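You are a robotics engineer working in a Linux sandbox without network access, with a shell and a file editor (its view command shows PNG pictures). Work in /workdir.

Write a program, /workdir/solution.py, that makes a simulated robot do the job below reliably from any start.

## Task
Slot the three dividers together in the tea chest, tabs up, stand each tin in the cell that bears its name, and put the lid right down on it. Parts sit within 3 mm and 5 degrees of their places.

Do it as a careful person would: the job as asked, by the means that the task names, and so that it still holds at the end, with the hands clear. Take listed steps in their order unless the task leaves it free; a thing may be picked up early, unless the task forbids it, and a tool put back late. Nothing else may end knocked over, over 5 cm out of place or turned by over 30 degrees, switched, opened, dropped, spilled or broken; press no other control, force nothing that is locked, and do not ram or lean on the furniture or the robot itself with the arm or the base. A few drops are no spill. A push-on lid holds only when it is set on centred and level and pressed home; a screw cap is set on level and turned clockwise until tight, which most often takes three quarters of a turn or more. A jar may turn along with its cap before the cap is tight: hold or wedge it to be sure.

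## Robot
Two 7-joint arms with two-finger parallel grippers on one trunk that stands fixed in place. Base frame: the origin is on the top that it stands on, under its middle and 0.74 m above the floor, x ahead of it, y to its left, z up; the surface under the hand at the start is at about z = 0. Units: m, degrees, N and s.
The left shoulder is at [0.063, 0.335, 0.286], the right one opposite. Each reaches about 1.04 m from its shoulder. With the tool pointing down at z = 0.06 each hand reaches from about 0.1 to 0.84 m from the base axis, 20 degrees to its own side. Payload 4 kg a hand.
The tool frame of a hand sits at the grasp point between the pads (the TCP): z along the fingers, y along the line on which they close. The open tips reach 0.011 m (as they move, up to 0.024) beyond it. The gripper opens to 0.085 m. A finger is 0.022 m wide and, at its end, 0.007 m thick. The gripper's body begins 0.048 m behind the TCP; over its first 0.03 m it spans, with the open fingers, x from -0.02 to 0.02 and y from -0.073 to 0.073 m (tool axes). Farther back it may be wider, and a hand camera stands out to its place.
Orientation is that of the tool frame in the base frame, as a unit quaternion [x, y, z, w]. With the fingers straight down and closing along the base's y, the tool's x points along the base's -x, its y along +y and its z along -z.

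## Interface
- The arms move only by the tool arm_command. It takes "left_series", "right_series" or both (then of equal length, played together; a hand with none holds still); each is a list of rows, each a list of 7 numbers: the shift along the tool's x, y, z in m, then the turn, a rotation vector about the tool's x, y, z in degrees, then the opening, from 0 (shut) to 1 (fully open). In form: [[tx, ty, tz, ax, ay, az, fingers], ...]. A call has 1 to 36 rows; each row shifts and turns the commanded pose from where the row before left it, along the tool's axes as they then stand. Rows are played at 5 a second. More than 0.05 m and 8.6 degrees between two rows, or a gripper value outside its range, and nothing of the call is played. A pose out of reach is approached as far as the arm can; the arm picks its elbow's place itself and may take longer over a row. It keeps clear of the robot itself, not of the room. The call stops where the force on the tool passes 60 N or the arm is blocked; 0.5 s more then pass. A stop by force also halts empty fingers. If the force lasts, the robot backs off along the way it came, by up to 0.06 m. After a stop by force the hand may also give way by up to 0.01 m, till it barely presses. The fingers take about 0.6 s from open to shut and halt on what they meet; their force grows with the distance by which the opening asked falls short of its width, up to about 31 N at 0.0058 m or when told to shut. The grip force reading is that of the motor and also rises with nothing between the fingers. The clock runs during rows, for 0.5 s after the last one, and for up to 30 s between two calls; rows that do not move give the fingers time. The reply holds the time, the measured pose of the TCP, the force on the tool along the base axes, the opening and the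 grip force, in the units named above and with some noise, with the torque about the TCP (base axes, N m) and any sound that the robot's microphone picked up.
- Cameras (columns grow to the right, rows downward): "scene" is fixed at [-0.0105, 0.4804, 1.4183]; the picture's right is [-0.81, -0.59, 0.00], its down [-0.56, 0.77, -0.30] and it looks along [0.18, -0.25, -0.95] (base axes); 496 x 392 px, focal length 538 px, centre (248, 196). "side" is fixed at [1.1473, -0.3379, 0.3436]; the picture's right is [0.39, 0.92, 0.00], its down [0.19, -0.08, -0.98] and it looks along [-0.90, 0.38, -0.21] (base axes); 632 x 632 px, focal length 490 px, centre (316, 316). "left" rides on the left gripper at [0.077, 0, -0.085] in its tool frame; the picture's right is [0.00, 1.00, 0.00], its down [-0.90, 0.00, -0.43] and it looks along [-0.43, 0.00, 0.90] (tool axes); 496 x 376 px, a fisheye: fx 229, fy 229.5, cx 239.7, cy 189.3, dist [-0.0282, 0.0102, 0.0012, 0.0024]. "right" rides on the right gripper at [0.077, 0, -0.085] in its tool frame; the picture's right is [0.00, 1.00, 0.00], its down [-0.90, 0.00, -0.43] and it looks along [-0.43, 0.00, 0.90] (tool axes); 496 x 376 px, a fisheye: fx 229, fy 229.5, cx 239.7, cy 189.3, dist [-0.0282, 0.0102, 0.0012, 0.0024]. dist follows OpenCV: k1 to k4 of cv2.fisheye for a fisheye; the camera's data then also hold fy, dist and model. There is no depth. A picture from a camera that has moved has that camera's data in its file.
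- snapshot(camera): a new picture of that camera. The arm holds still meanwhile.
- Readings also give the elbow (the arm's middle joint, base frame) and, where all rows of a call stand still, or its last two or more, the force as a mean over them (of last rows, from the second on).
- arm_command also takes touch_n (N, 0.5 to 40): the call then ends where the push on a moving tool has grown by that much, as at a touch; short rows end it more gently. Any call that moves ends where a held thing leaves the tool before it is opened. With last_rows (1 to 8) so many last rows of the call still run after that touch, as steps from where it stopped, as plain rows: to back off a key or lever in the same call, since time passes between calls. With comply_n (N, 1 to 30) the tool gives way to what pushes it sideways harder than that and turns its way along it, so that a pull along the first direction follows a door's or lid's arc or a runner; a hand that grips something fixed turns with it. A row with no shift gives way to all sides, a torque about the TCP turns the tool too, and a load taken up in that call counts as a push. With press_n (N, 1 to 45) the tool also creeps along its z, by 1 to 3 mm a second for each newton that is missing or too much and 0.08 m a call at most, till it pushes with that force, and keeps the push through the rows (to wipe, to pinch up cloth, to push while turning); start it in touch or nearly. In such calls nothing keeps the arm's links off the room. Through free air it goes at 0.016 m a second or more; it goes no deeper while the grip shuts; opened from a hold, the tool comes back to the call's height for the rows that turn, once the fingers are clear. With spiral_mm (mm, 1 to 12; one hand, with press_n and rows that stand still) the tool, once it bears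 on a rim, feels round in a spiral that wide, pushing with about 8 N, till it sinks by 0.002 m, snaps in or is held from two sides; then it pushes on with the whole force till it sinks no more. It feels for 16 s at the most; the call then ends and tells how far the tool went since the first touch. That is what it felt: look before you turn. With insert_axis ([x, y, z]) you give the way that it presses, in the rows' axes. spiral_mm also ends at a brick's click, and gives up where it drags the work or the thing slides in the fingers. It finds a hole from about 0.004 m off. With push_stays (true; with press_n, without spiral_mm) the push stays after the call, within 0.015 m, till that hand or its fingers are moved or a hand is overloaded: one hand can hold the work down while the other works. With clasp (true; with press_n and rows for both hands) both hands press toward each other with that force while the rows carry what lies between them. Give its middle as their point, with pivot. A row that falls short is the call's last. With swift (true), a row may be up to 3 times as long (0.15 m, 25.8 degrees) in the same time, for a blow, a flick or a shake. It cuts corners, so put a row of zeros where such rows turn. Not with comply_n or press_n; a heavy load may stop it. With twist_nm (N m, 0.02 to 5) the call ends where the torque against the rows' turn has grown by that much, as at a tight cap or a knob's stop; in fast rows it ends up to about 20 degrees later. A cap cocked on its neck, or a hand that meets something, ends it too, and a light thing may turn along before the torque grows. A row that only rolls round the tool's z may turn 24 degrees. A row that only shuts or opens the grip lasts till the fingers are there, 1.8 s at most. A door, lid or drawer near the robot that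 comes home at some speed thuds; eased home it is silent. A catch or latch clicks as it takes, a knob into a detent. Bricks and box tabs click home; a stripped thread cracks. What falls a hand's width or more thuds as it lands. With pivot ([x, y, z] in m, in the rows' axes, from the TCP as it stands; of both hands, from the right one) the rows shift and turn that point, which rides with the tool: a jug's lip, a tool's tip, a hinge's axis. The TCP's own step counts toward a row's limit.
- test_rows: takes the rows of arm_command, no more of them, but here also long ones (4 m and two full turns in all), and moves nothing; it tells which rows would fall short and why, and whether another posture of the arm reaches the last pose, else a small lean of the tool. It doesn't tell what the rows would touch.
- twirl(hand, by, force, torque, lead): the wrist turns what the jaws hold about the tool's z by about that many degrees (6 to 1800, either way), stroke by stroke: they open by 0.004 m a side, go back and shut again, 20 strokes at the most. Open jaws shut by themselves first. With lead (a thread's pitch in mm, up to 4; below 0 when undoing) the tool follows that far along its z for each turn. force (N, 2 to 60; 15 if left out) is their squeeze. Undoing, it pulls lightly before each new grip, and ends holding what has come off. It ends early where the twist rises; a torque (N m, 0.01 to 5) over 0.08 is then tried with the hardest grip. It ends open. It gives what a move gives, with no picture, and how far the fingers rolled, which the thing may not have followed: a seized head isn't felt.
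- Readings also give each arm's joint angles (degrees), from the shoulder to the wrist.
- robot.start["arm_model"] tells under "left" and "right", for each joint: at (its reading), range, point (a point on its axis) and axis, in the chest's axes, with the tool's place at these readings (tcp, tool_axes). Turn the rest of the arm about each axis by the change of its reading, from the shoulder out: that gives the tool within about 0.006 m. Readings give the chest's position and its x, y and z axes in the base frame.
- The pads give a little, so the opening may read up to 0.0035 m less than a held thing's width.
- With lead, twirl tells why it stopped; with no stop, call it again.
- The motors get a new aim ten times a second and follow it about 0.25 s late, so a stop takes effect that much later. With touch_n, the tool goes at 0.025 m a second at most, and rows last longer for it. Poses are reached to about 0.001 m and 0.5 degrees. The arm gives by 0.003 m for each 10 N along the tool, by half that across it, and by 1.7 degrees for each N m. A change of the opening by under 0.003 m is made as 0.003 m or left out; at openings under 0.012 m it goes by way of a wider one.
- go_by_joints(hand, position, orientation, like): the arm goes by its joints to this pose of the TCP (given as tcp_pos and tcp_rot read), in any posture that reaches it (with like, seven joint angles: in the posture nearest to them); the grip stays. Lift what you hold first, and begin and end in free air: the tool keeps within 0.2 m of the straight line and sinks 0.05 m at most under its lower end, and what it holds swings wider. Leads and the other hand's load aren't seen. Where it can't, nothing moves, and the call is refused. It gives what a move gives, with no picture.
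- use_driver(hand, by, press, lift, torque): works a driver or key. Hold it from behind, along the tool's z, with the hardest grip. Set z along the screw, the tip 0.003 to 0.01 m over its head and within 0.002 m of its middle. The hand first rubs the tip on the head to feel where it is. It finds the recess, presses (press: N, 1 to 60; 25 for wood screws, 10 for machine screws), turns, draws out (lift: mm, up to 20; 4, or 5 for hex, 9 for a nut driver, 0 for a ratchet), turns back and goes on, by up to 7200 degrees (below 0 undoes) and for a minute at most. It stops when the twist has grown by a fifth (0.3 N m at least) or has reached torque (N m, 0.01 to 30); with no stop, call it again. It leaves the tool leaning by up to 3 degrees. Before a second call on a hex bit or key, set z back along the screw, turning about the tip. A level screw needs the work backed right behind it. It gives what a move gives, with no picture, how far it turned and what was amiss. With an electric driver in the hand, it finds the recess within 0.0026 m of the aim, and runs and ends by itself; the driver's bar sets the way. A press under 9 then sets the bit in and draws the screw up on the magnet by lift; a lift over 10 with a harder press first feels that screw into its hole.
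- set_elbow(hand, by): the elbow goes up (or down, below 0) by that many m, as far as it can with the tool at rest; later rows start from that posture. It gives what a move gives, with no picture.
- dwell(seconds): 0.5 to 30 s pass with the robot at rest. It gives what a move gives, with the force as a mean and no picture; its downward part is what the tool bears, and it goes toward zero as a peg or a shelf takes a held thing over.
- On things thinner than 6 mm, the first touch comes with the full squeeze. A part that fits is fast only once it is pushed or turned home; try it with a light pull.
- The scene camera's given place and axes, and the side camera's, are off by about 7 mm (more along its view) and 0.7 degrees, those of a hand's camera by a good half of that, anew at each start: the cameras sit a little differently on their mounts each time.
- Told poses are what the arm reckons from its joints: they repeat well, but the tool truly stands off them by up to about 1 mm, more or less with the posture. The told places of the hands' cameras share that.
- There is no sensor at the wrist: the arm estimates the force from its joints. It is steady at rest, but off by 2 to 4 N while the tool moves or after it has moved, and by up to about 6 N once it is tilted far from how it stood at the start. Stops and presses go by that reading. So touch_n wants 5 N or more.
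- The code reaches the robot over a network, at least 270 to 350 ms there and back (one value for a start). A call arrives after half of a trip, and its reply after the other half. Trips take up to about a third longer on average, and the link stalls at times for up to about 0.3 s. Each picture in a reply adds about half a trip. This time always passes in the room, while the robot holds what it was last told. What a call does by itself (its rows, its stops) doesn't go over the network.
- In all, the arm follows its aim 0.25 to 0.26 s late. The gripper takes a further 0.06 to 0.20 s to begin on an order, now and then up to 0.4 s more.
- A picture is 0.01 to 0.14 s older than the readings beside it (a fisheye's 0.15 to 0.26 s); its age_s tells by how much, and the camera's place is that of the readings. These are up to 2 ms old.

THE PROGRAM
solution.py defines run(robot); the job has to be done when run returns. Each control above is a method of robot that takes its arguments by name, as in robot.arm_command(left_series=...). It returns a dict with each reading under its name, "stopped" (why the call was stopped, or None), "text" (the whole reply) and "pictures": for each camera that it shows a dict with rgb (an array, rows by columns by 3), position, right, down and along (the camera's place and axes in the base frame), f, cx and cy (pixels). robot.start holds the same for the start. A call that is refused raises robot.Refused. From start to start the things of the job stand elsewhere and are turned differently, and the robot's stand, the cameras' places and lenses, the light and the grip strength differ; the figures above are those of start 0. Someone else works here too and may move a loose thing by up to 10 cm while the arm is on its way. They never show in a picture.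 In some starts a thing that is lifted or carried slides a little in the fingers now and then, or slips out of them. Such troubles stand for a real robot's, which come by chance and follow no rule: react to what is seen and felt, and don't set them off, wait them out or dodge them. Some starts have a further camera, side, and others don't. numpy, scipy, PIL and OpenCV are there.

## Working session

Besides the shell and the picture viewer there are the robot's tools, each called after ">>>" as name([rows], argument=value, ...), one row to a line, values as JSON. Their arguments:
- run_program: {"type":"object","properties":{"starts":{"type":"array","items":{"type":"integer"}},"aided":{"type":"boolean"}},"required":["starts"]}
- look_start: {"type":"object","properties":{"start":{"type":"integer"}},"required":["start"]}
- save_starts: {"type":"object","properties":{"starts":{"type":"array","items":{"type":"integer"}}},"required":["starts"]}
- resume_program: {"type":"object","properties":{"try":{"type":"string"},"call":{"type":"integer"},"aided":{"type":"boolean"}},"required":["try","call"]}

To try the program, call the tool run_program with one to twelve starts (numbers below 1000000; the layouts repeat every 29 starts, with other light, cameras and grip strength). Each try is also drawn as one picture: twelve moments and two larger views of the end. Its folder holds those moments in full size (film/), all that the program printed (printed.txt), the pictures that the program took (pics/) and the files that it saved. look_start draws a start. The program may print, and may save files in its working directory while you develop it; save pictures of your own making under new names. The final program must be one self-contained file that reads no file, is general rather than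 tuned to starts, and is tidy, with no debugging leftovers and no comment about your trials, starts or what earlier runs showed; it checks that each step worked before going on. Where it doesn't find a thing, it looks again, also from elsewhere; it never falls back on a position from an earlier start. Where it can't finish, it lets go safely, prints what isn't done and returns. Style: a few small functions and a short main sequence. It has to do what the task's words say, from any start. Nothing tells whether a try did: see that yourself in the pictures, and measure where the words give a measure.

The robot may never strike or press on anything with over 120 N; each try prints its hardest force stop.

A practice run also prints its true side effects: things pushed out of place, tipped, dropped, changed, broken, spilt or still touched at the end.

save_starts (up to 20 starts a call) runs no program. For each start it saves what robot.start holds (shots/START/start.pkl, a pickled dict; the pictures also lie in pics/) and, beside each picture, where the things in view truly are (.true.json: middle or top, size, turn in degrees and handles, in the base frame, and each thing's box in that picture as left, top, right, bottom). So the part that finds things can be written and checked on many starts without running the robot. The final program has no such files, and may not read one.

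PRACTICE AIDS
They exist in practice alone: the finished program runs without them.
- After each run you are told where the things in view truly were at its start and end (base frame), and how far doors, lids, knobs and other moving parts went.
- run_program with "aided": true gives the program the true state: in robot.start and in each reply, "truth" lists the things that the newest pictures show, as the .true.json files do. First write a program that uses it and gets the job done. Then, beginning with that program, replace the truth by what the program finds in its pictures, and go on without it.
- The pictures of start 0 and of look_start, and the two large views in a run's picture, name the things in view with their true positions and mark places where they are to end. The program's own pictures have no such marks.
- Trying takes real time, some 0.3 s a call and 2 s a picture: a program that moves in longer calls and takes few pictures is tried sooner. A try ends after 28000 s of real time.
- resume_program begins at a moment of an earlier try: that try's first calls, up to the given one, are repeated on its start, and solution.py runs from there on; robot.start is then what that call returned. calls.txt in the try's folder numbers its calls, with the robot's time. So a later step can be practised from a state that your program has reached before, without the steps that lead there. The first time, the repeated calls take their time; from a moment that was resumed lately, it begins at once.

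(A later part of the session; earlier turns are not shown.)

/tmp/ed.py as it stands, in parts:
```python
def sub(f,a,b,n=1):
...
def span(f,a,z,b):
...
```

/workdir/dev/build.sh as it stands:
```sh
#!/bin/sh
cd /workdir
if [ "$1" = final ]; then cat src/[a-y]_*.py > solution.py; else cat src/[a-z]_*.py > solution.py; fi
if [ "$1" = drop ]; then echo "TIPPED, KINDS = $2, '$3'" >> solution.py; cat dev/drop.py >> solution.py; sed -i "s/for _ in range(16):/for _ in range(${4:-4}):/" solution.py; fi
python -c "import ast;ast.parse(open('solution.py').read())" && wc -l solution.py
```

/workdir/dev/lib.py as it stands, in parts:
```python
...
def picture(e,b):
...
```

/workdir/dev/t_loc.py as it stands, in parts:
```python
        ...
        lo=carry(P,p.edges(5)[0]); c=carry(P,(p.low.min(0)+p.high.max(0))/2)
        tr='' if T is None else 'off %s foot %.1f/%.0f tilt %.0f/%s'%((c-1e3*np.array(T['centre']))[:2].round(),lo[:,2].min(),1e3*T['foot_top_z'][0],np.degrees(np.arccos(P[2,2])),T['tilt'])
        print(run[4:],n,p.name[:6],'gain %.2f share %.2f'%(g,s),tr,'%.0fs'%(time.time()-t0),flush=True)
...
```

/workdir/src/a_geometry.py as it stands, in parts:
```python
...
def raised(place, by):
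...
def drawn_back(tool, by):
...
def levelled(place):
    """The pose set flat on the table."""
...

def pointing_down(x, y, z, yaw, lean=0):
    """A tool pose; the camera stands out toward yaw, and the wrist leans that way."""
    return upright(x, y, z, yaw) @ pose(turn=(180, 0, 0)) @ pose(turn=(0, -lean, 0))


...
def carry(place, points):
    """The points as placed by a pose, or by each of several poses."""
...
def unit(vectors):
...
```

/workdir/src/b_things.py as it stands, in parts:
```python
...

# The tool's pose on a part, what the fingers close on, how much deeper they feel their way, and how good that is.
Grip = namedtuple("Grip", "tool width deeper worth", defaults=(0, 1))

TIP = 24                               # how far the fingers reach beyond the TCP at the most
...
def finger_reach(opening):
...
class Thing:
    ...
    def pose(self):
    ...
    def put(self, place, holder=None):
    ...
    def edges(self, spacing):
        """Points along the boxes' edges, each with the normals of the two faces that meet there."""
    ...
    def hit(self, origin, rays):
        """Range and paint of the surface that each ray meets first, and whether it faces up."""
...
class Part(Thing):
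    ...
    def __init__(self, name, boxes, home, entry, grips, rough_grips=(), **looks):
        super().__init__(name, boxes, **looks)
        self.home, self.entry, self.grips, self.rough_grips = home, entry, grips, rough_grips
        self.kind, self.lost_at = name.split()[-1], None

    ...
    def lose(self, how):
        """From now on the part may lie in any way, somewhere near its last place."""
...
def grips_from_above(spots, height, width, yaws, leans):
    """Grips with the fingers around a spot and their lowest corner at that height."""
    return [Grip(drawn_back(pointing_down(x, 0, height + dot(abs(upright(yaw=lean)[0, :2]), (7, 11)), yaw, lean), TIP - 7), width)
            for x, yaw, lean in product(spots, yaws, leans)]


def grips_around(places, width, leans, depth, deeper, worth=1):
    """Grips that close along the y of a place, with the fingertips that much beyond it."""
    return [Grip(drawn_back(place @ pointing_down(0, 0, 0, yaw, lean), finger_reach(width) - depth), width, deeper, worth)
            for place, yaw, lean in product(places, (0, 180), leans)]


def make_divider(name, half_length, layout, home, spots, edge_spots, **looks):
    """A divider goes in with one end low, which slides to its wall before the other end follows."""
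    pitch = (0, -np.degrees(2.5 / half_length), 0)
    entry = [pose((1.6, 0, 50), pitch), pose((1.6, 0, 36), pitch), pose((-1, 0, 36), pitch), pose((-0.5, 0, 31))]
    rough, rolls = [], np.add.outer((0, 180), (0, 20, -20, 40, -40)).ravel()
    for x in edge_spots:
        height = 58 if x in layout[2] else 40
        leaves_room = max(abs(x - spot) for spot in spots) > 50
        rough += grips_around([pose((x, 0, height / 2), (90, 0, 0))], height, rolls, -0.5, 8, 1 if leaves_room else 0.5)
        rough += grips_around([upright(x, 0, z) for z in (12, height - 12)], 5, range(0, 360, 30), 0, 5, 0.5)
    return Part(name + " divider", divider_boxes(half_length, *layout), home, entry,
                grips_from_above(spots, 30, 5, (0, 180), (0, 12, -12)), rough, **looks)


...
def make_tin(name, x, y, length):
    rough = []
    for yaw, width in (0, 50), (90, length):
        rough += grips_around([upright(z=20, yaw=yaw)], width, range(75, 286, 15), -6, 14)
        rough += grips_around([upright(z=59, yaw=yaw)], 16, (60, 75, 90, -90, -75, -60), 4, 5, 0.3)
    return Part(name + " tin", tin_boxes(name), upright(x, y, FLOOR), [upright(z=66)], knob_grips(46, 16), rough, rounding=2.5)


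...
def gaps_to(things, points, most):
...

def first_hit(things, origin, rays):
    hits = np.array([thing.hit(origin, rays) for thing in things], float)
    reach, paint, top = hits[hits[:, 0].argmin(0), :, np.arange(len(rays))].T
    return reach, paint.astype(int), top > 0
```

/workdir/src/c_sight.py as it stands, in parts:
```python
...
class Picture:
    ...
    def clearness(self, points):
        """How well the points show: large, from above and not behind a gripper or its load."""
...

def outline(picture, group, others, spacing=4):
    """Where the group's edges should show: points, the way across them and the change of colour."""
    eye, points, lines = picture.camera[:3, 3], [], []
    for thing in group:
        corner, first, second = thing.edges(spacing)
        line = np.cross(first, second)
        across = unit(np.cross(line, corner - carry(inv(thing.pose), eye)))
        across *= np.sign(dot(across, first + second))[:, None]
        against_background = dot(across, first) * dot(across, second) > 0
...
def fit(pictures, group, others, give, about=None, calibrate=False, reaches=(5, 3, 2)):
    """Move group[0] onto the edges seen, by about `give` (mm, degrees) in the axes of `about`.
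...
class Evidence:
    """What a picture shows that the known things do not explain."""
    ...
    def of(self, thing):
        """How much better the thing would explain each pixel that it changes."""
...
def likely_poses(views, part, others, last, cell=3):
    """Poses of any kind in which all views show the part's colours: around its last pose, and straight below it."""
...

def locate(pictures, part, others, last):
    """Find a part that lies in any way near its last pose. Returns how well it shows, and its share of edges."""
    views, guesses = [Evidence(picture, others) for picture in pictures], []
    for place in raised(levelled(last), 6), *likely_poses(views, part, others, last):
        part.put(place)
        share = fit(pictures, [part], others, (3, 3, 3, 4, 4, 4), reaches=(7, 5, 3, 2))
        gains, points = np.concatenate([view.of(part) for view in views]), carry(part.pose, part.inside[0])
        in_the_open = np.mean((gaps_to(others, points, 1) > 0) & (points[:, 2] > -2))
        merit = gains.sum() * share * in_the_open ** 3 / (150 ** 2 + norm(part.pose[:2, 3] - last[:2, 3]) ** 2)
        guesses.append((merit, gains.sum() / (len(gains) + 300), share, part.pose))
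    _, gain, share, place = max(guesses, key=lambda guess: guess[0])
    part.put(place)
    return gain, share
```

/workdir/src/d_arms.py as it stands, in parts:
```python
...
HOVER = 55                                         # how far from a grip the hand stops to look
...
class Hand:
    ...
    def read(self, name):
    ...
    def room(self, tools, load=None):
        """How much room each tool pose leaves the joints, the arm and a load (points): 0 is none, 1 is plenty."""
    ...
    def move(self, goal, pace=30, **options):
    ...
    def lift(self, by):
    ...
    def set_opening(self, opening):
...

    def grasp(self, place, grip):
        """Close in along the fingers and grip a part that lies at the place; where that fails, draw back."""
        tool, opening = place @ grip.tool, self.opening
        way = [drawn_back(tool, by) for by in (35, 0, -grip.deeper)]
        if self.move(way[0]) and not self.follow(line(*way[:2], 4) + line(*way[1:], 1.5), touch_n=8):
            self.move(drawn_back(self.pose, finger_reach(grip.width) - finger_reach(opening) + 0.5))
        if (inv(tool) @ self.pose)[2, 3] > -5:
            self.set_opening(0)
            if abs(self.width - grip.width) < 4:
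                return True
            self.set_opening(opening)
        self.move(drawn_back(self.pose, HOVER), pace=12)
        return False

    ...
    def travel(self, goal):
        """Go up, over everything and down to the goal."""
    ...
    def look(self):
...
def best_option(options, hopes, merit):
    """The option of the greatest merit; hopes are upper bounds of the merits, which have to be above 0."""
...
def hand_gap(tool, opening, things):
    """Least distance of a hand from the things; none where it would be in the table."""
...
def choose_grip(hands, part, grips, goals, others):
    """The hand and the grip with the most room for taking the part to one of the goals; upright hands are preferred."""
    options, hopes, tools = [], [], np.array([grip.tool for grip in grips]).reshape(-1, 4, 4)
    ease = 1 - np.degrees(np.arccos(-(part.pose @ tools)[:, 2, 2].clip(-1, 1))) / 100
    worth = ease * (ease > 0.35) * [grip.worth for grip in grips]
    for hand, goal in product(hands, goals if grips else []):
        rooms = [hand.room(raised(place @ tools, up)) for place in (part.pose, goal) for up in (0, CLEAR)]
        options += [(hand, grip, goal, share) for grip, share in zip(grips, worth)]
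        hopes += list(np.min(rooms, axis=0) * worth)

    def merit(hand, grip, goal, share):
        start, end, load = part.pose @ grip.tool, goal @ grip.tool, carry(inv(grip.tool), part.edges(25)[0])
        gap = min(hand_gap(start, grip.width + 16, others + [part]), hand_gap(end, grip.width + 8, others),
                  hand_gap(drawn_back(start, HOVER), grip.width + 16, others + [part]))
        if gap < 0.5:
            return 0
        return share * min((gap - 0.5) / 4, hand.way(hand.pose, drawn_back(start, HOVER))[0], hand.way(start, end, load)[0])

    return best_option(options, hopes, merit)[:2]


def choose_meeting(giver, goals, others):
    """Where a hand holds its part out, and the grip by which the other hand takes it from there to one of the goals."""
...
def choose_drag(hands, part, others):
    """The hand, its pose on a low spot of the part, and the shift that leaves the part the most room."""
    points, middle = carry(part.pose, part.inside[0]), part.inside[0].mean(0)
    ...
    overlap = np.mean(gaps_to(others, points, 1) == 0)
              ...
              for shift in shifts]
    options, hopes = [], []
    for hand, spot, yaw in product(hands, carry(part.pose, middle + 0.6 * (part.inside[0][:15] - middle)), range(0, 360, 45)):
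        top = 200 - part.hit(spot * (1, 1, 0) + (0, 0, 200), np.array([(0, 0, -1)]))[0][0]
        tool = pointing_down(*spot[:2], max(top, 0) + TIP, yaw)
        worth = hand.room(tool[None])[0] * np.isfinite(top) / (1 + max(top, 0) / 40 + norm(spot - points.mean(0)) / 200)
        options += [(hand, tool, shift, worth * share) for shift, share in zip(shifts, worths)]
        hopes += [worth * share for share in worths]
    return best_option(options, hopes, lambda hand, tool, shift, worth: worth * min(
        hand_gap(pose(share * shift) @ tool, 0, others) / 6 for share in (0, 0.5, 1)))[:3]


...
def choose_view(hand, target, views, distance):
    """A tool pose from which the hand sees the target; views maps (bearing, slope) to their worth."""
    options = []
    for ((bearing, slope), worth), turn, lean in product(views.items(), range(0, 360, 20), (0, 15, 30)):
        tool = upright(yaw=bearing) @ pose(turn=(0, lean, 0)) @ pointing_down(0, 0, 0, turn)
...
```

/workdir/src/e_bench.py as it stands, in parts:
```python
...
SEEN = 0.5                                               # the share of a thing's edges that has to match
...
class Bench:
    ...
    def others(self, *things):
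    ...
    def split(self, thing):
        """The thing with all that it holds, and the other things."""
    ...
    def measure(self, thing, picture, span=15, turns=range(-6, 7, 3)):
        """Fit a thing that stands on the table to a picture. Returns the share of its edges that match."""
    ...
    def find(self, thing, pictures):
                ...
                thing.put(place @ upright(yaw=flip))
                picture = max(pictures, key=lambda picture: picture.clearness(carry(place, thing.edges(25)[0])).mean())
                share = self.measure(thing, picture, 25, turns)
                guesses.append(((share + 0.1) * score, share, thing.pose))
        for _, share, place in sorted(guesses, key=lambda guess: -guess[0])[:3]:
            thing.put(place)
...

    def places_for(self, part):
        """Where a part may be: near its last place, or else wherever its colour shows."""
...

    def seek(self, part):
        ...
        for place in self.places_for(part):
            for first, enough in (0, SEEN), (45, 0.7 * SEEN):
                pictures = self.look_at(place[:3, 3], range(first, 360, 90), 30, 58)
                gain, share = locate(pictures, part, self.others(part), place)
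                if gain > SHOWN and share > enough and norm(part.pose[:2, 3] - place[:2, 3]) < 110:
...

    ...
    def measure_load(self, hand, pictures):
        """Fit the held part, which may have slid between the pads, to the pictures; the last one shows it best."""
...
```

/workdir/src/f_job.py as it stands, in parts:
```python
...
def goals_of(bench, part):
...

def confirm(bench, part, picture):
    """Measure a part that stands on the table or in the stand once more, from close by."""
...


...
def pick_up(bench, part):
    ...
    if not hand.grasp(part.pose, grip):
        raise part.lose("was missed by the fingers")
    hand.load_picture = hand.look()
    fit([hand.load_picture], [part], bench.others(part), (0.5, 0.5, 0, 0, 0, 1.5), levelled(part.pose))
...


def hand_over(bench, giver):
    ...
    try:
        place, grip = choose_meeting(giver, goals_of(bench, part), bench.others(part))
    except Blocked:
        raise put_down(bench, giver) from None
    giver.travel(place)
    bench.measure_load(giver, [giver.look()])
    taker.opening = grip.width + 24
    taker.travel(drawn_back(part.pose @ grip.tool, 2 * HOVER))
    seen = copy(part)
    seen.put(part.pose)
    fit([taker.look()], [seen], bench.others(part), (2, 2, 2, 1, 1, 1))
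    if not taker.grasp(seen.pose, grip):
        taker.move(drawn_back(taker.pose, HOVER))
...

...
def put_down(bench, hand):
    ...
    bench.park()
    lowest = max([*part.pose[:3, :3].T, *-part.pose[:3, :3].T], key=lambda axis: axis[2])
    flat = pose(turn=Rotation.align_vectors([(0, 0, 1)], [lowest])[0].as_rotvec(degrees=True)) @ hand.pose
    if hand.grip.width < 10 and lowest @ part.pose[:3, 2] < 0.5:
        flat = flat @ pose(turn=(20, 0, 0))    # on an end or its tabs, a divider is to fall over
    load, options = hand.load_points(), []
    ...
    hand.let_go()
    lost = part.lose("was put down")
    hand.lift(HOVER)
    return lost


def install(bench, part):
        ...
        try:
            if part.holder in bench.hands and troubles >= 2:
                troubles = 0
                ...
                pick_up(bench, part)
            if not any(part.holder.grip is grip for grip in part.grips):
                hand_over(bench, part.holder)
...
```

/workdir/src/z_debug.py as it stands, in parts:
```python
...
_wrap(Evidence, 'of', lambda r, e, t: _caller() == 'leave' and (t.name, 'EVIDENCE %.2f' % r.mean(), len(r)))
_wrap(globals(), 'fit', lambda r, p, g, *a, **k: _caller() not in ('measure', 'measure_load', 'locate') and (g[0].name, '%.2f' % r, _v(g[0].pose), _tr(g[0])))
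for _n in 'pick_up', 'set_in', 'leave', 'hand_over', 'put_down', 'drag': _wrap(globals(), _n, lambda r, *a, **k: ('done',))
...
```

```bash
cd /workdir; export OMP_NUM_THREADS=1 OPENBLAS_NUM_THREADS=1
python - <<'E'
exec(open('/workdir/dev/ed.py').read())
A,B,C,D,Ee,F='a_geometry.py','b_things.py','c_sight.py','d_arms.py','e_bench.py','f_job.py'
sub(A,'''def pointing_down''','''def laying_down(place):
    """The least turn that lays a pose on one of its sides."""
    side = max([*place[:3, :3].T, *-place[:3, :3].T], key=lambda axis: axis[2])
    return pose(turn=Rotation.align_vectors([(0, 0, 1)], [side])[0].as_rotvec(degrees=True))


def turned(place, turn, centre):
    return pose(centre) @ turn @ pose(-centre) @ place


def pointing_down''')
sub(B,'''# The tool's pose on a part, what the fingers close on, how much deeper they feel their way, and how good that is.
Grip = namedtuple("Grip", "tool width deeper worth", defaults=(0, 1))
''','''Grip = namedtuple("Grip", "tool width worth")  # the tool's pose on a part, what the fingers close on, and how well
''')
sub(B,"yaw, lean), TIP - 7), width)","yaw, lean), TIP - 7), width, 1)")
span(B,'def grips_around','def make_divider','''def grips_around(places, width, leans, depths, worth=1):
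    """Grips that close along the y of a place; depths maps how far beyond it the fingertips go to its worth."""
    return [Grip(drawn_back(place @ pointing_down(0, 0, 0, yaw, lean), finger_reach(width) - depth), width, worth * depths[depth])
            for place, depth, yaw, lean in product(places, depths, (0, 180), leans)]


''')
sub(B,"rolls, -0.5, 8, 1 if leaves_room else 0.5)","rolls, {8: 1, 1.7: 0.8, -0.5: 0.05}, 1 if leaves_room else 0.5)")
sub(B,"range(0, 360, 30), 0, 5, 0.5)","range(0, 360, 30), {3: 0.5})")
sub(B,"range(75, 286, 15), -6, 14)","range(75, 286, 15), {6: 1, -8: 0.6})")
sub(B,"(60, 75, 90, -90, -75, -60), 4, 5, 0.3)","(60, 75, 90, -90, -75, -60), {7: 0.3})")
sub(B,"self.kind, self.lost_at = name.split()[-1], None","self.kind, self.lost_at, self.missed_at = name.split()[-1], None, []")
sub(B,'''def first_hit(things''','''def heights(things, points):
    """The height of the table, or of what stands on it, at each of the points."""
    eye = np.r_[points[0, :2], 1e6]
    return (eye[2] - first_hit(things, eye, unit(points - eye))[0]).clip(0)


def first_hit(things''')
span(C,'def locate',None,'''def locate(pictures, part, others, last):
    """Find a part that lies in any way near its last pose. Returns how well it shows, and its share of edges."""
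    views, inside, body = [Evidence(picture, others) for picture in pictures], part.inside[0], np.array([0, 0, 21])

    def weigh(place, flat):
        if flat:
            place = turned(place, laying_down(place), carry(place, body))
            place = raised(place, (heights(others, carry(place, inside)) - carry(place, inside)[:, 2]).max() - 1)
        part.put(place)
        give = (3, 3, 0, 0, 0, 4) if flat else (3, 3, 3, 4, 4, 4)
        share = fit(pictures, [part], others, give, pose(carry(place, body)), reaches=(7, 5, 3, 2))
        gains, points = np.concatenate([view.of(part) for view in views]), carry(part.pose, inside)
        gaps = gaps_to(others, points, 8)
        belief = np.mean((gaps > 0) & (points[:, 2] > -2)) ** 3 * (1 if flat else 0.8 if gaps.min() < 8 else 0.45)
        merit = gains.sum() * (share + 0.1) * belief / (150 ** 2 + norm(part.pose[:2, 3] - last[:2, 3]) ** 2)
        return merit, gains.sum() / (len(gains) + 300), share, part.pose, flat

    guesses = []
    for place in raised(levelled(last), 6), *likely_poses(views, part, others, last):
        guesses += [weigh(place, False), weigh(part.pose, True)]
    *_, place, flat = max(guesses, key=lambda guess: guess[0])
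    guesses += [weigh(place @ turned(np.eye(4), pose(turn=turn), body), flat) for turn in 180 * np.eye(3)]
    _, gain, share, place, _ = max(guesses, key=lambda guess: guess[0])
    part.put(place)
    return gain, share


''')
span(D,'    def grasp','            self.set_opening(0)','''    def grasp(self, place, grip):
        """Close in along the fingers and grip a part that lies at the place; where that fails, draw back."""
        tool, opening = place @ grip.tool, self.opening
        if self.move(drawn_back(tool, 35)) and not self.move(tool, pace=4, touch_n=8):
            self.move(drawn_back(self.pose, finger_reach(grip.width) - finger_reach(opening)))
        if (inv(tool) @ self.pose)[2, 3] > -10:
''')
sub(D,'''    worth = ease * (ease > 0.35) * [grip.worth for grip in grips]
''','''    misses = sum(norm((part.pose @ tools)[:, :3, 3] - spot, axis=1) < 12 for spot in part.missed_at)
    worth = ease * (ease > 0.35) * [grip.worth for grip in grips] * 0.2 ** misses * (misses < 2)
''')
sub(D,'''hand_gap(end, grip.width + 8, others),
''','''hand_gap(start, grip.width, others),
                  hand_gap(end, grip.width + 8, others),
''')
sub(D,'''        top = 200 - part.hit(spot * (1, 1, 0) + (0, 0, 200), np.array([(0, 0, -1)]))[0][0]
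        tool = pointing_down(*spot[:2], max(top, 0) + TIP, yaw)
        worth = hand.room(tool[None])[0] * np.isfinite(top) / (1 + max(top, 0) / 40 + norm(spot - points.mean(0)) / 200)
        options += [(hand, tool, shift, worth * share) for shift, share in zip(shifts, worths)]
        hopes += [worth * share for share in worths]
    return best_option(options, hopes, lambda hand, tool, shift, worth: worth * min(
        hand_gap(pose(share * shift) @ tool, 0, others) / 6 for share in (0, 0.5, 1)))[:3]
''','''        top = heights([part], spot[None])[0]
        tools = np.array([pointing_down(*(spot + shift)[:2], top + TIP, yaw) for shift in (0, *shifts)])
        rooms = hand.room(tools) * (top > 0) / (1 + top / 40 + norm(spot - points.mean(0)) / 200)
        options += [(hand, tools[0], *option) for option in zip(shifts, np.minimum(rooms[0], rooms[1:]) * worths)]
    return best_option(options, [option[3] for option in options], lambda hand, tool, shift, worth: worth * min(
        hand_gap(pose(share * shift) @ tool, 0, others) / 6 for share in (0, 0.5, 1)))[:3]
''')
sub(D,'''    options, hopes = [], []
    for hand, spot, yaw''','''    options = []
    for hand, spot, yaw''')
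sub(Ee,'''                gain, share = locate(''','''                self.refresh(pictures, place[:3, 3])
                gain, share = locate(''')
sub(Ee,'''    def places_for''','''    def refresh(self, pictures, spot):
        """Measure the things around a spot again, where they show well."""
        for thing in self.others():
            if thing.holder is None and norm(thing.pose[:2, 3] - spot[:2]) < 170:
                place = thing.pose
                if self.measure(thing, clearest(pictures, thing)) < SEEN:
                    thing.put(place)

    def places_for''')
sub(Ee,'''                picture = max(pictures, key=lambda picture: picture.clearness(carry(place, thing.edges(25)[0])).mean())
                share = self.measure(thing, picture, 25, turns)
''','''                share = self.measure(thing, clearest(pictures, thing), 25, turns)
''')
sub(C,'''def outline(''','''def clearest(pictures, thing):
    return max(pictures, key=lambda picture: picture.clearness(carry(thing.pose, thing.edges(25)[0])).mean())


def outline(''')
sub(F,'''        raise part.lose("was missed by the fingers")
''','''        part.missed_at.append((part.pose @ grip.tool)[:3, 3])
        raise part.lose("was missed by the fingers")
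''')
span(F,"    try:\n        place, grip = choose_meeting","    if not taker.grasp",'''    place, grip = choose_meeting(giver, goals_of(bench, part), bench.others(part))
    giver.travel(place)
    taker.opening = grip.width + 24
    taker.travel(drawn_back(part.pose @ grip.tool, 2 * HOVER))
    pictures = giver.look(), taker.look()
    bench.measure_load(giver, pictures)
    seen = copy(part)
    seen.put(part.pose)
    fit(pictures[1:], [seen], bench.others(part), (2, 2, 2, 1, 1, 1))
''')
span(F,"    lowest = max(","        flat = flat @",'''    flat = laying_down(part.pose) @ hand.pose
    if hand.grip.width < 10 and (flat @ part.local)[2, 2] < 0.5:
''')
sub(F,'''    lost = part.lose("was put down")
    hand.lift(HOVER)
    return lost
''','''    part.lose("was put down")
    hand.lift(HOVER)
''')
sub(F,"if part.holder in bench.hands and troubles >= 2:","if part.holder in bench.hands and (troubles >= 2 or not can_go_in(part)):")
sub(F,"if not any(part.holder.grip is grip for grip in part.grips):","if not can_go_in(part):")
sub(F,'''def confirm(''','''def can_go_in(part):
    return any(part.holder.grip is grip for grip in part.grips)


def confirm(''')
sub('z_debug.py',"('measure', 'measure_load', 'locate')","('measure', 'measure_load', 'weigh')")
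E
cd dev; sed -i 's/last=L\[s\[0\]\]\[.extra.\]\[.lost.\]\[name\]/&; p.put(None)/' t_loc.py
(python t_loc.py 012_start0 012_start1 012_start2 013_start7 > /tmp/h0.txt 2>&1 &  python t_loc.py 012_start14 013_start0 013_start1 013_start6 > /tmp/h1.txt 2>&1; wait) & sleep 575; cat /tmp/h0.txt /tmp/h1.txt | wc -l
```

```text
62
```

```bash
sleep 200; pgrep -f t_loc; cat /tmp/h0.txt /tmp/h1.txt | sed 's/start//; s/gain /g/; s/share /s/; s/ off / /; s/foot/z/; s/tilt/t/; s/\[ */[/; s/\. */ /g3' | tr -s ' ' | paste - - | cut -c1-150
```

```text
0 45 twin t g1.16 s0.86 [1 0 ] z 8 6/10 t 20/20 25s	0 85 long d g2.43 s0.65 [0 -1 ] z 5 5/5 t 68/68 22s
0 143 middle g2.05 s0.68 [3 -1 ] z -1 5/-1 t 63/61 20s	0 212 lemon g2.23 s0.78 [1 0 ] z -2 0/0 t 0/0 18s
0 254 rooibo g0.17 s0.00 [137 -471 ] z 96 4/0 t 106/90 15s	0 304 rooibo g2.28 s0.83 [1 -1 ] z -2 0/0 t 90/90 18s
0 354 breakf g1.20 s0.79 [1 -0 ] z -2 0/0 t 0/0 22s	/workdir/dev/t_loc.py:26: RuntimeWarning: invalid value encountered in arccos
 tr='' if T is None else 'off %s z %.1f/%.0f t % 0f/%s'%((c-1e3*np array(T['centre']))[:2] round(),lo[:,2] min(),1e3*T['foot_top_z'][0],np degrees(np 
0 469 assam g2.24 s0.89 [1 -0 ] z -2 0/0 t 90/90 16s	0 486 assam g2.21 s0.82 [1 0 ] z -2 0/0 t 90/90 14s
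0 502 assam g2.20 s0.85 [1 0 ] z -2 0/0 t 90/90 14s	0 530 earl g g1.30 s0.79 [3 2 ] z 9 5/10 t 2/0 15s
0 566 lid g2.00 s0.58 [-0 -1 ] z -2 0/0 t nan/0 38s	1 47 twin t g1.11 s0.89 [-0 0 ] z 9 2/10 t 20/20 20s
1 407 middle g2.28 s0.64 [-1 -0 ] z 16 2/18 t 77/80 19s	1 480 lemon g2.09 s0.73 [1 1 ] z -2 0/0 t nan/0 15s
1 660 rooibo g1.91 s0.66 [1 1 ] z -2 0/0 t 0/0 16s	2 47 twin t g1.07 s0.91 [-1 -1 ] z 10 0/10 t 0/0 19s
2 285 long d g2.25 s0.59 [-2 -1 ] z 50 2/51 t 83/90 26s	2 520 middle g2.18 s0.59 [-1 -2 ] z 20 5/22 t 93/90 22s
2 642 lemon g2.31 s0.77 [-0 -1 ] z -2 0/0 t 0/0 18s	2 660 lemon g2.19 s0.73 [1 -1 ] z -2 0/0 t 90/90 16s
2 678 lemon g2.19 s0.78 [0 -1 ] z -2 0/0 t 90/90 18s	2 755 rooibo g1.63 s0.58 [-1 -2 ] z 42 5/41 t 34/33 16s
2 866 breakf g2.17 s0.29 [-51 -50 ] z -2 1/-11 t 90/133 13s	7 45 twin t g1.91 s0.80 [-1 -0 ] z 9 9/7 t 98/98 18s
7 92 twin t g1.34 s0.54 [-0 -1 ] z -2 0/0 t 90/90 17s	7 118 twin t g1.65 s0.46 [-1 -0 ] z -2 0/0 t 90/90 15s
7 184 twin t g2.00 s0.55 [-0 0 ] z -2 0/0 t 90/90 17s	7 239 long d g2.42 s0.56 [0 1 ] z -1 7/-1 t 55/55 18s
7 255 long d g2.23 s0.33 [4 20 ] z -2 0/0 t 90/83 17s	7 296 long d g1.85 s0.45 [-0 1 ] z -2 0/0 t 90/90 17s
7 325 long d g2.09 s0.38 [2 1 ] z -2 0/0 t 90/90 17s	7 349 long d g1.85 s0.48 [0 1 ] z -2 0/0 t 90/90 16s
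7 373 long d g1.94 s0.38 [0 -0 ] z -2 0/0 t 90/90 17s	7 451 middle g2.23 s0.68 [-0 3 ] z 20 4/22 t 93/90 17s
7 484 middle g2.26 s0.61 [-0 1 ] z -2 0/0 t 90/90 16s	14 47 twin t g0.45 s0.83 [1 0 ] z 5 5/6 t 0/0 19s
14 269 long d g2.34 s0.54 [0 1 ] z -1 9/-1 t 61/61 23s	14 347 middle g2.12 s0.78 [1 0 ] z 15 9/16 t 51/50 22s
14 388 lemon g2.16 s0.88 [0 1 ] z -2 0/0 t 0/0 17s	14 429 rooibo g2.32 s0.83 [1 1 ] z -2 0/0 t 90/90 18s
14 477 breakf g1.17 s0.85 [1 1 ] z -2 0/0 t 0/0 20s	14 513 mint t g0.67 s0.47 [2 -0 ] z 15 6/10 t 2/0 19s
14 619 assam g2.21 s0.87 [1 1 ] z -2 0/0 t 90/90 18s	/workdir/dev/t_loc.py:26: RuntimeWarning: invalid value encountered in arccos
 tr='' if T is None else 'off %s z %.1f/%.0f t % 0f/%s'%((c-1e3*np array(T['centre']))[:2] round(),lo[:,2] min(),1e3*T['foot_top_z'][0],np degrees(np 
14 707 lid g2.19 s0.60 [2 -1 ] z -2 0/0 t nan/0 30s	0 45 twin t g1.04 s0.88 [1 -1 ] z 9 3/10 t 0/0 20s
0 64 twin t g1.13 s0.81 [1 -1 ] z 9 2/10 t 20/20 19s	0 103 long d g1.30 s0.67 [-0 -1 ] z 4 7/6 t 0/0 17s
0 121 long d g1.52 s0.88 [1 -1 ] z 9 6/10 t 11/11 24s	0 140 long d g1.51 s0.86 [1 -0 ] z 9 4/10 t 13/13 21s
0 178 middle g1.40 s0.86 [1 0 ] z 16 4/17 t 15/15 20s	0 198 middle g1.10 s0.99 [1 0 ] z 9 6/10 t 0/0 19s
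1 47 twin t g0.43 s0.83 [-1 1 ] z 5 6/6 t 0/0 17s	1 67 twin t g1.13 s0.87 [-0 1 ] z 9 7/10 t 20/20 23s
1 106 long d g2.15 s0.90 [-1 0 ] z 10 6/10 t 67/66 25s	1 138 long d g1.47 s0.93 [-1 1 ] z 19 6/20 t 6/6 26s
1 175 middle g0.73 s0.83 [-0 1 ] z 5 5/6 t 0/0 18s	1 194 middle g1.15 s0.62 [-2 -3 ] z 6 5/0 t 27/17 16s
1 233 middle g2.36 s0.38 [-0 1 ] z -2 0/0 t 90/90 15s	1 257 middle g2.39 s0.52 [-1 1 ] z -2 0/0 t 90/90 17s
6 47 twin t g0.49 s0.78 [0 -1 ] z 5 2/6 t 0/0 18s	6 67 twin t g1.77 s0.78 [1 -1 ] z 9 8/10 t 90/90 21s
6 84 twin t g1.77 s0.64 [1 -0 ] z 16 9/15 t 94/94 19s	6 136 long d g1.07 s0.68 [1 -1 ] z 5 2/6 t 0/0 16s
6 157 long d g1.19 s0.63 [1 -1 ] z 4 4/6 t 0/0 17s	6 196 middle g1.80 s0.86 [1 -1 ] z 53 6/54 t 90/90 19s
6 229 middle g2.03 s0.61 [1 -0 ] z -2 0/0 t 90/90 14s	6 255 middle g1.48 s0.49 [1 -1 ] z -2 0/0 t 90/90 16s
6 274 middle g1.33 s0.38 [1 -1 ] z -2 0/0 t 90/90 15s	6 299 middle g1.32 s0.48 [2 -1 ] z -2 0/0 t 90/90 15s
6 316 middle g1.96 s0.54 [0 0 ] z -2 0/0 t 90/90 15s	6 333 middle g1.42 s0.50 [1 -0 ] z -2 0/0 t 90/90 15s
6 352 middle g0.98 s0.46 [1 0 ] z -2 0/0 t 90/90 12s	
```

```bash
cd /workdir/dev; export OMP_NUM_THREADS=1 OPENBLAS_NUM_THREADS=1; sed -i 's/\[:, 2\]).max() - 1)/[:, 2]).max() + 1)/' ../src/c_sight.py; sed -i 's/np.arccos(P\[2,2\])/np.arccos(P[2,2].clip(-1,1))/' t_loc.py
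(python t_loc.py -f divider 012_start2 013_start7 > /tmp/h0.txt 2>&1 &  (python t_loc.py -f 513 012_start14; python t_loc.py -f 530 012_start0; python t_loc.py -f middle 013_start6 013_start1 012_start1) > /tmp/h1.txt 2>&1; wait); cat /tmp/h0.txt /tmp/h1.txt | sed 's/start//; s/gain /g/; s/share /s/; s/ off / /; s/foot/z/; s/tilt/t/; s/ [0-9]*s$//' | tr -s ' ' | paste - - | cut -c1-150
```

```text
2 47 twin t g1.07 s0.91 [-1. -1.] z 10.0/10 t 0/0	2 285 long d g2.25 s0.59 [-2. -1.] z 50.2/51 t 83/90
2 520 middle g2.16 s0.53 [-1. -2.] z 22.4/22 t 90/90	7 45 twin t g1.91 s0.80 [-1. -0.] z 9.9/7 t 98/98
7 92 twin t g1.31 s0.51 [-2. -1.] z -0.0/0 t 90/90	7 118 twin t g1.60 s0.43 [-0. -0.] z -0.0/0 t 90/90
7 184 twin t g1.95 s0.48 [1. 1.] z -0.0/0 t 90/90	7 239 long d g2.42 s0.56 [0. 1.] z -1.7/-1 t 55/55
7 255 long d g1.96 s0.35 [ 2. -3.] z -0.0/0 t 90/83	7 296 long d g1.80 s0.43 [-1. 2.] z -0.0/0 t 90/90
7 325 long d g2.07 s0.38 [-1. 1.] z -0.0/0 t 90/90	7 349 long d g1.82 s0.45 [0. 0.] z -0.0/0 t 90/90
7 373 long d g1.93 s0.42 [ 1. -0.] z -0.0/0 t 90/90	7 451 middle g2.22 s0.60 [0. 3.] z 22.3/22 t 90/90
7 484 middle g2.24 s0.57 [-1. -1.] z -0.0/0 t 90/90	14 513 mint t g0.67 s0.47 [ 2. -0.] z 15.6/10 t 2/0
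0 530 earl g g1.31 s0.80 [4. 2.] z 10.0/10 t 0/0	6 196 middle g1.80 s0.85 [ 1. -1.] z 54.1/54 t 90/90
6 229 middle g2.00 s0.63 [1. 1.] z -0.0/0 t 90/90	6 255 middle g1.43 s0.53 [ 2. -1.] z -0.0/0 t 90/90
6 274 middle g1.28 s0.37 [ 2. -1.] z -0.0/0 t 90/90	6 299 middle g1.26 s0.58 [ 2. -1.] z -0.0/0 t 90/90
6 316 middle g1.95 s0.51 [1. 0.] z -0.0/0 t 90/90	6 333 middle g1.36 s0.55 [ 2. -1.] z -0.0/0 t 90/90
6 352 middle g0.93 s0.39 [1. 1.] z -0.0/0 t 90/90	1 175 middle g0.73 s0.83 [-0. 1.] z 6.4/6 t 0/0
1 194 middle g1.15 s0.62 [-2. -3.] z 6.5/0 t 27/17	1 233 middle g2.34 s0.40 [-1. 1.] z -0.0/0 t 90/90
1 257 middle g2.37 s0.56 [-2. 1.] z -0.0/0 t 90/90	1 407 middle g2.24 s0.59 [-1. 0.] z 22.5/18 t 90/80
```

```bash
cd /workdir; sed -i 's/for first, enough in (0, SEEN), (45, 0.7 \* SEEN):/for first, enough in (0, 0.9 * SEEN), (45, 0.6 * SEEN):/' src/e_bench.py; dev/build.sh drop 0 divider 10; cd dev; export OMP_NUM_THREADS=1 OPENBLAS_NUM_THREADS=1; python t_grip.py middle 013_start6 013_start1 2>&1 | tail -14
```

```text
1526 solution.py
/workdir/dev/t_grip.py:10: RuntimeWarning: invalid value encountered in arccos
  msg='%s w%d worth%.1f at %s tilt %.0f gap %.1f %.0fs'%(h.side[0],g.width,g.worth,carry(g.tool,np.array([0,0,finger_reach(g.width)])).round(),np.degrees(np.arccos(-(T@g.tool)[2,2])),hand_gap(T@g.tool,g.width+16,o+[p]),time.time()-t0)
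6 196 middle l w40 worth1.0 at [36. -8. 20.] tilt nan gap 5.0 0s meet ok 1s
6 229 middle l w40 worth0.8 at [-52. 2. 20.] tilt 0 gap 0.8 1s meet ok 1s
6 255 middle DRAG l [-3. -3. 21.] by [-25. 43. 0.] 2s
6 274 middle DRAG l [-3. 2. 21.] by [-25. 43. 0.] 3s
6 299 middle l w40 worth0.8 at [36. -2. 20.] tilt 0 gap 5.0 0s meet ok 1s
6 316 middle DRAG l [-3. 2. 21.] by [-43. 25. 0.] 4s
6 333 middle l w40 worth0.8 at [-36. -2. 20.] tilt 0 gap 3.9 0s meet ok 1s
6 352 middle l w40 worth0.8 at [-36. -2. 20.] tilt 0 gap 5.0 0s meet ok 1s
1 175 middle regular
1 194 middle STUCK
1 233 middle DRAG l [-3. -3. 21.] by [43. 25. 0.] 4s
1 257 middle l w40 worth0.8 at [52. 2. 20.] tilt nan gap 3.1 1s meet ok 1s
```

>>> run_program(starts=[14,4,6,7,8], aided=true)

```text
start 14: the program ran to its end; ended at 787 s after 228 calls; force stops 0; side effects: none; picture: runs/014_start14/film.png
truly, at the start (base frame, m): tea chest middle [0.341, -0.004, 0.027], turned 168.0 degrees; mint tin middle [0.136, 0.39, 0.031], turned 81.0 degrees; assam tin middle [0.456, 0.194, 0.031], turned 43.0 degrees; earl grey tin middle [0.16, 0.108, 0.031], turned -175.0 degrees; lemon tin middle [0.291, 0.174, 0.031], turned 100.0 degrees; rooibos tin middle [0.181, 0.292, 0.031], turned -1.0 degrees; breakfast tin middle [0.418, 0.431, 0.031], turned -32.0 degrees; twin tab divider middle [0.433, -0.214, 0.035], turned -173.0 degrees; long divider middle [0.427, -0.169, 0.035], turned -173.0 degrees; middle tab divider middle [0.439, -0.258, 0.035], turned -173.0 degrees; tea chest lid middle [0.414, -0.397, 0.028], turned 165.0 degrees; divider stand middle [0.433, -0.214, 0.011], turned 97.0 degrees
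truly, at the end (base frame, m): tea chest middle [0.342, -0.003, 0.027], turned 167.0 degrees; mint tin middle [0.136, 0.39, 0.031], turned 81.0 degrees; assam tin middle [0.456, 0.194, 0.031], turned 43.0 degrees; earl grey tin middle [0.16, 0.108, 0.031], turned -175.0 degrees; lemon tin middle [0.291, 0.174, 0.031], turned 100.0 degrees; rooibos tin middle [0.181, 0.292, 0.031], turned -1.0 degrees; breakfast tin middle [0.418, 0.431, 0.031], turned -32.0 degrees; twin tab divider middle [0.399, -0.016, 0.039], turned -103.0 degrees; long divider middle [0.342, -0.003, 0.039], turned 167.0 degrees; middle tab divider middle [0.328, 0.0, 0.039], turned 77.0 degrees; tea chest lid middle [0.414, -0.397, 0.028], turned 165.0 degrees; divider stand middle [0.433, -0.214, 0.011], turned 97.0 degrees; mug middle [0.06, -0.55, 0.048], turned -140.0 degrees; mug middle [0.06, 0.55, 0.048], turned -140.0 degrees
#43 t154 the twin tab divider slipped out of the fingers
#63 t226 the twin tab divider slipped out of the fingers
#102 t356 the long divider slipped out of the fingers
#122 t428 the long divider slipped out of the fingers
#165 t566 the middle tab divider slipped out of the fingers
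#183 t625 the middle tab divider slipped out of the fingers
#228 t787 not done: lemon tin, rooibos tin, breakfast tin, mint tin, assam tin, earl grey tin, lid

start 4: the program ran to its end; ended at 891 s after 255 calls; force stops 0; side effects: none; picture: runs/014_start4/film.png
truly, at the start (base frame, m): tea chest middle [0.314, -0.006, 0.027], turned -82.0 degrees; mint tin middle [0.281, 0.279, 0.031], turned 141.0 degrees; assam tin middle [0.384, 0.321, 0.031], turned 73.0 degrees; earl grey tin middle [0.225, 0.176, 0.031], turned 47.0 degrees; lemon tin middle [0.527, 0.13, 0.031], turned -110.0 degrees; rooibos tin middle [0.335, 0.185, 0.031], turned 122.0 degrees; breakfast tin middle [0.456, 0.451, 0.031], turned -5.0 degrees; twin tab divider middle [0.219, -0.228, 0.035], turned -169.0 degrees; long divider middle [0.21, -0.184, 0.035], turned -169.0 degrees; middle tab divider middle [0.227, -0.272, 0.035], turned -169.0 degrees; tea chest lid middle [0.296, -0.45, 0.028], turned 47.0 degrees; divider stand middle [0.219, -0.228, 0.011], turned 101.0 degrees
truly, at the end (base frame, m): tea chest middle [0.313, -0.007, 0.027], turned -82.0 degrees; mint tin middle [0.281, 0.279, 0.031], turned 141.0 degrees; assam tin middle [0.384, 0.321, 0.031], turned 73.0 degrees; earl grey tin middle [0.225, 0.176, 0.031], turned 47.0 degrees; lemon tin middle [0.527, 0.13, 0.031], turned -110.0 degrees; rooibos tin middle [0.335, 0.185, 0.031], turned 122.0 degrees; breakfast tin middle [0.456, 0.451, 0.031], turned -5.0 degrees; twin tab divider middle [0.305, 0.051, 0.039], turned -172.0 degrees; long divider middle [0.313, -0.006, 0.039], turned -82.0 degrees; middle tab divider middle [0.315, -0.021, 0.039], turned 8.0 degrees; tea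 chest lid middle [0.296, -0.45, 0.028], turned 47.0 degrees; mug middle [0.06, -0.55, 0.048], turned -140.0 degrees; mug middle [0.06, 0.55, 0.048], turned -140.0 degrees; divider stand middle [0.219, -0.23, 0.011], turned 101.0 degrees
#43 t148 the twin tab divider slipped out of the fingers
#75 t253 the twin tab divider slipped out of the fingers
#114 t386 the long divider slipped out of the fingers
#134 t465 the long divider slipped out of the fingers
#173 t601 the middle tab divider slipped out of the fingers
#205 t716 the middle tab divider slipped out of the fingers
#255 t890 not done: lemon tin, rooibos tin, breakfast tin, mint tin, assam tin, earl grey tin, lid

start 6: the program ran to its end; ended at 1309 s after 328 calls; force stops 0; side effects: none; picture: runs/014_start6/film.png
truly, at the start (base frame, m): tea chest middle [0.334, -0.017, 0.027], turned 89.0 degrees; mint tin middle [0.328, 0.415, 0.031], turned -179.0 degrees; assam tin middle [0.518, 0.2, 0.031], turned -123.0 degrees; earl grey tin middle [0.131, 0.207, 0.031], turned 33.0 degrees; lemon tin middle [0.32, 0.174, 0.031], turned 16.0 degrees; rooibos tin middle [0.296, 0.319, 0.031], turned 102.0 degrees; breakfast tin middle [0.454, 0.471, 0.031], turned -53.0 degrees; twin tab divider middle [0.228, -0.224, 0.035], turned 178.0 degrees; long divider middle [0.229, -0.179, 0.035], turned 178.0 degrees; middle tab divider middle [0.226, -0.269, 0.035], turned 178.0 degrees; tea chest lid middle [0.318, -0.455, 0.028], turned 131.0 degrees; divider stand middle [0.228, -0.224, 0.011], turned 88.0 degrees
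truly, at the end (base frame, m): tea chest middle [0.334, -0.019, 0.027], turned 88.0 degrees; mint tin middle [0.328, 0.415, 0.031], turned -179.0 degrees; assam tin middle [0.518, 0.2, 0.031], turned -123.0 degrees; earl grey tin middle [0.131, 0.207, 0.031], turned 33.0 degrees; lemon tin middle [0.32, 0.174, 0.031], turned 16.0 degrees; rooibos tin middle [0.296, 0.319, 0.031], turned 102.0 degrees; breakfast tin middle [0.454, 0.471, 0.031], turned -53.0 degrees; twin tab divider middle [0.332, -0.076, 0.039], turned -2.0 degrees; long divider middle [0.334, -0.019, 0.039], turned 88.0 degrees; middle tab divider middle [0.334, -0.004, 0.039], turned 178.0 degrees; tea chest lid middle [0.318, -0.455, 0.028], turned 131.0 degrees; mug middle [0.06, -0.55, 0.048], turned -140.0 degrees; mug middle [0.06, 0.55, 0.048], turned -140.0 degrees; divider stand middle [0.218, -0.234, 0.011], turned 90.0 degrees
#45 t156 the twin tab divider slipped out of the fingers
#61 t231 the twin tab divider had to be dragged clear
#89 t358 the twin tab divider was missed by the fingers
#106 t428 the twin tab divider was missed by the fingers
#132 t561 the twin tab divider was missed by the fingers
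#148 t644 the twin tab divider had to be dragged clear
#181 t772 the twin tab divider slipped out of the fingers
#219 t896 the long divider slipped out of the fingers
#239 t979 the long divider slipped out of the fingers
#278 t1118 the middle tab divider slipped out of the fingers
#298 t1202 the middle tab divider slipped out of the fingers
#328 t1308 not done: lemon tin, rooibos tin, breakfast tin, mint tin, assam tin, earl grey tin, lid

start 7: the program ran to its end; ended at 296 s after 81 calls; force stops 0; side effects: tc under is still touched; picture: runs/014_start7/film.png
truly, at the start (base frame, m): tea chest middle [0.276, 0.025, 0.027], turned -20.0 degrees; mint tin middle [0.157, 0.484, 0.031], turned 133.0 degrees; assam tin middle [0.413, 0.365, 0.031], turned 44.0 degrees; earl grey tin middle [0.169, 0.249, 0.031], turned -17.0 degrees; lemon tin middle [0.428, 0.24, 0.031], turned 72.0 degrees; rooibos tin middle [0.271, 0.353, 0.031], turned 96.0 degrees; breakfast tin middle [0.539, 0.346, 0.031], turned 171.0 degrees; twin tab divider middle [0.269, -0.169, 0.035], turned 172.0 degrees; long divider middle [0.275, -0.124, 0.035], turned 172.0 degrees; middle tab divider middle [0.262, -0.214, 0.035], turned 172.0 degrees; tea chest lid middle [0.347, -0.388, 0.028], turned 137.0 degrees; divider stand middle [0.269, -0.169, 0.011], turned 82.0 degrees
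truly, at the end (base frame, m): tea chest middle [0.276, 0.025, 0.027], turned -20.0 degrees; mint tin middle [0.157, 0.484, 0.031], turned 133.0 degrees; assam tin middle [0.413, 0.365, 0.031], turned 44.0 degrees; earl grey tin middle [0.169, 0.249, 0.031], turned -17.0 degrees; lemon tin middle [0.428, 0.24, 0.031], turned 72.0 degrees; rooibos tin middle [0.271, 0.353, 0.031], turned 96.0 degrees; breakfast tin middle [0.539, 0.346, 0.031], turned 171.0 degrees; twin tab divider middle [0.426, 0.511, 0.27], turned 25.0 degrees; long divider middle [0.275, -0.125, 0.035], turned 172.0 degrees; middle tab divider middle [0.263, -0.214, 0.035], turned 172.0 degrees; tea chest lid middle [0.347, -0.388, 0.028], turned 137.0 degrees; divider stand middle [0.269, -0.169, 0.011], turned 82.0 degrees; mug middle [0.01, -0.5, 0.048], turned -140.0 degrees
#43 t149 the twin tab divider slipped out of the fingers
#62 t218 the twin tab divider slipped out of the fingers
#81 t296 there is no room for the hands
#81 t296 there is no room for the hands
#81 t296 there is no room for the hands
#81 t296 there is no room for the hands
#81 t296 there is no room for the hands
#81 t296 there is no room for the hands
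#81 t296 there is no room for the hands
#81 t296 there is no room for the hands
#81 t296 not done: twin tab divider, long divider, middle tab divider, lemon tin, rooibos tin, breakfast tin, mint tin, assam tin, earl grey tin, lid

start 8: the program ran to its end; ended at 1091 s after 285 calls; force stops 0; side effects: none; picture: runs/014_start8/film.png
truly, at the start (base frame, m): tea chest middle [0.316, -0.029, 0.027], turned 145.0 degrees; mint tin middle [0.177, 0.328, 0.031], turned -57.0 degrees; assam tin middle [0.476, 0.312, 0.031], turned 90.0 degrees; earl grey tin middle [0.124, 0.15, 0.031], turned 158.0 degrees; lemon tin middle [0.338, 0.183, 0.031], turned 53.0 degrees; rooibos tin middle [0.296, 0.306, 0.031], turned -122.0 degrees; breakfast tin middle [0.282, 0.492, 0.031], turned 3.0 degrees; twin tab divider middle [0.367, -0.277, 0.035], turned 179.0 degrees; long divider middle [0.368, -0.232, 0.035], turned 179.0 degrees; middle tab divider middle [0.367, -0.322, 0.035], turned 179.0 degrees; tea chest lid middle [0.277, -0.505, 0.028], turned -149.0 degrees; divider stand middle [0.367, -0.277, 0.011], turned 89.0 degrees
truly, at the end (base frame, m): tea chest middle [0.316, -0.029, 0.027], turned 145.0 degrees; mint tin middle [0.177, 0.328, 0.031], turned -57.0 degrees; assam tin middle [0.476, 0.312, 0.031], turned 90.0 degrees; earl grey tin middle [0.124, 0.15, 0.031], turned 158.0 degrees; lemon tin middle [0.338, 0.183, 0.031], turned 53.0 degrees; rooibos tin middle [0.296, 0.306, 0.031], turned -122.0 degrees; breakfast tin middle [0.282, 0.492, 0.031], turned 3.0 degrees; twin tab divider middle [0.363, -0.062, 0.039], turned 55.0 degrees; long divider middle [0.316, -0.029, 0.039], turned 145.0 degrees; middle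 tab divider middle [0.304, -0.02, 0.039], turned -125.0 degrees; tea chest lid middle [0.277, -0.505, 0.028], turned -149.0 degrees; divider stand middle [0.372, -0.272, 0.011], turned 89.0 degrees; mug middle [0.01, 0.5, 0.048], turned -140.0 degrees
#43 t151 the twin tab divider slipped out of the fingers
#63 t223 the twin tab divider slipped out of the fingers
#78 t298 the twin tab divider had to be dragged clear
#93 t378 the twin tab divider had to be dragged clear
#144 t565 the long divider slipped out of the fingers
#164 t646 the long divider slipped out of the fingers
#203 t781 the middle tab divider slipped out of the fingers
#234 t891 the middle tab divider slipped out of the fingers
#285 t1090 not done: lemon tin, rooibos tin, breakfast tin, mint tin, assam tin, earl grey tin, lid
```

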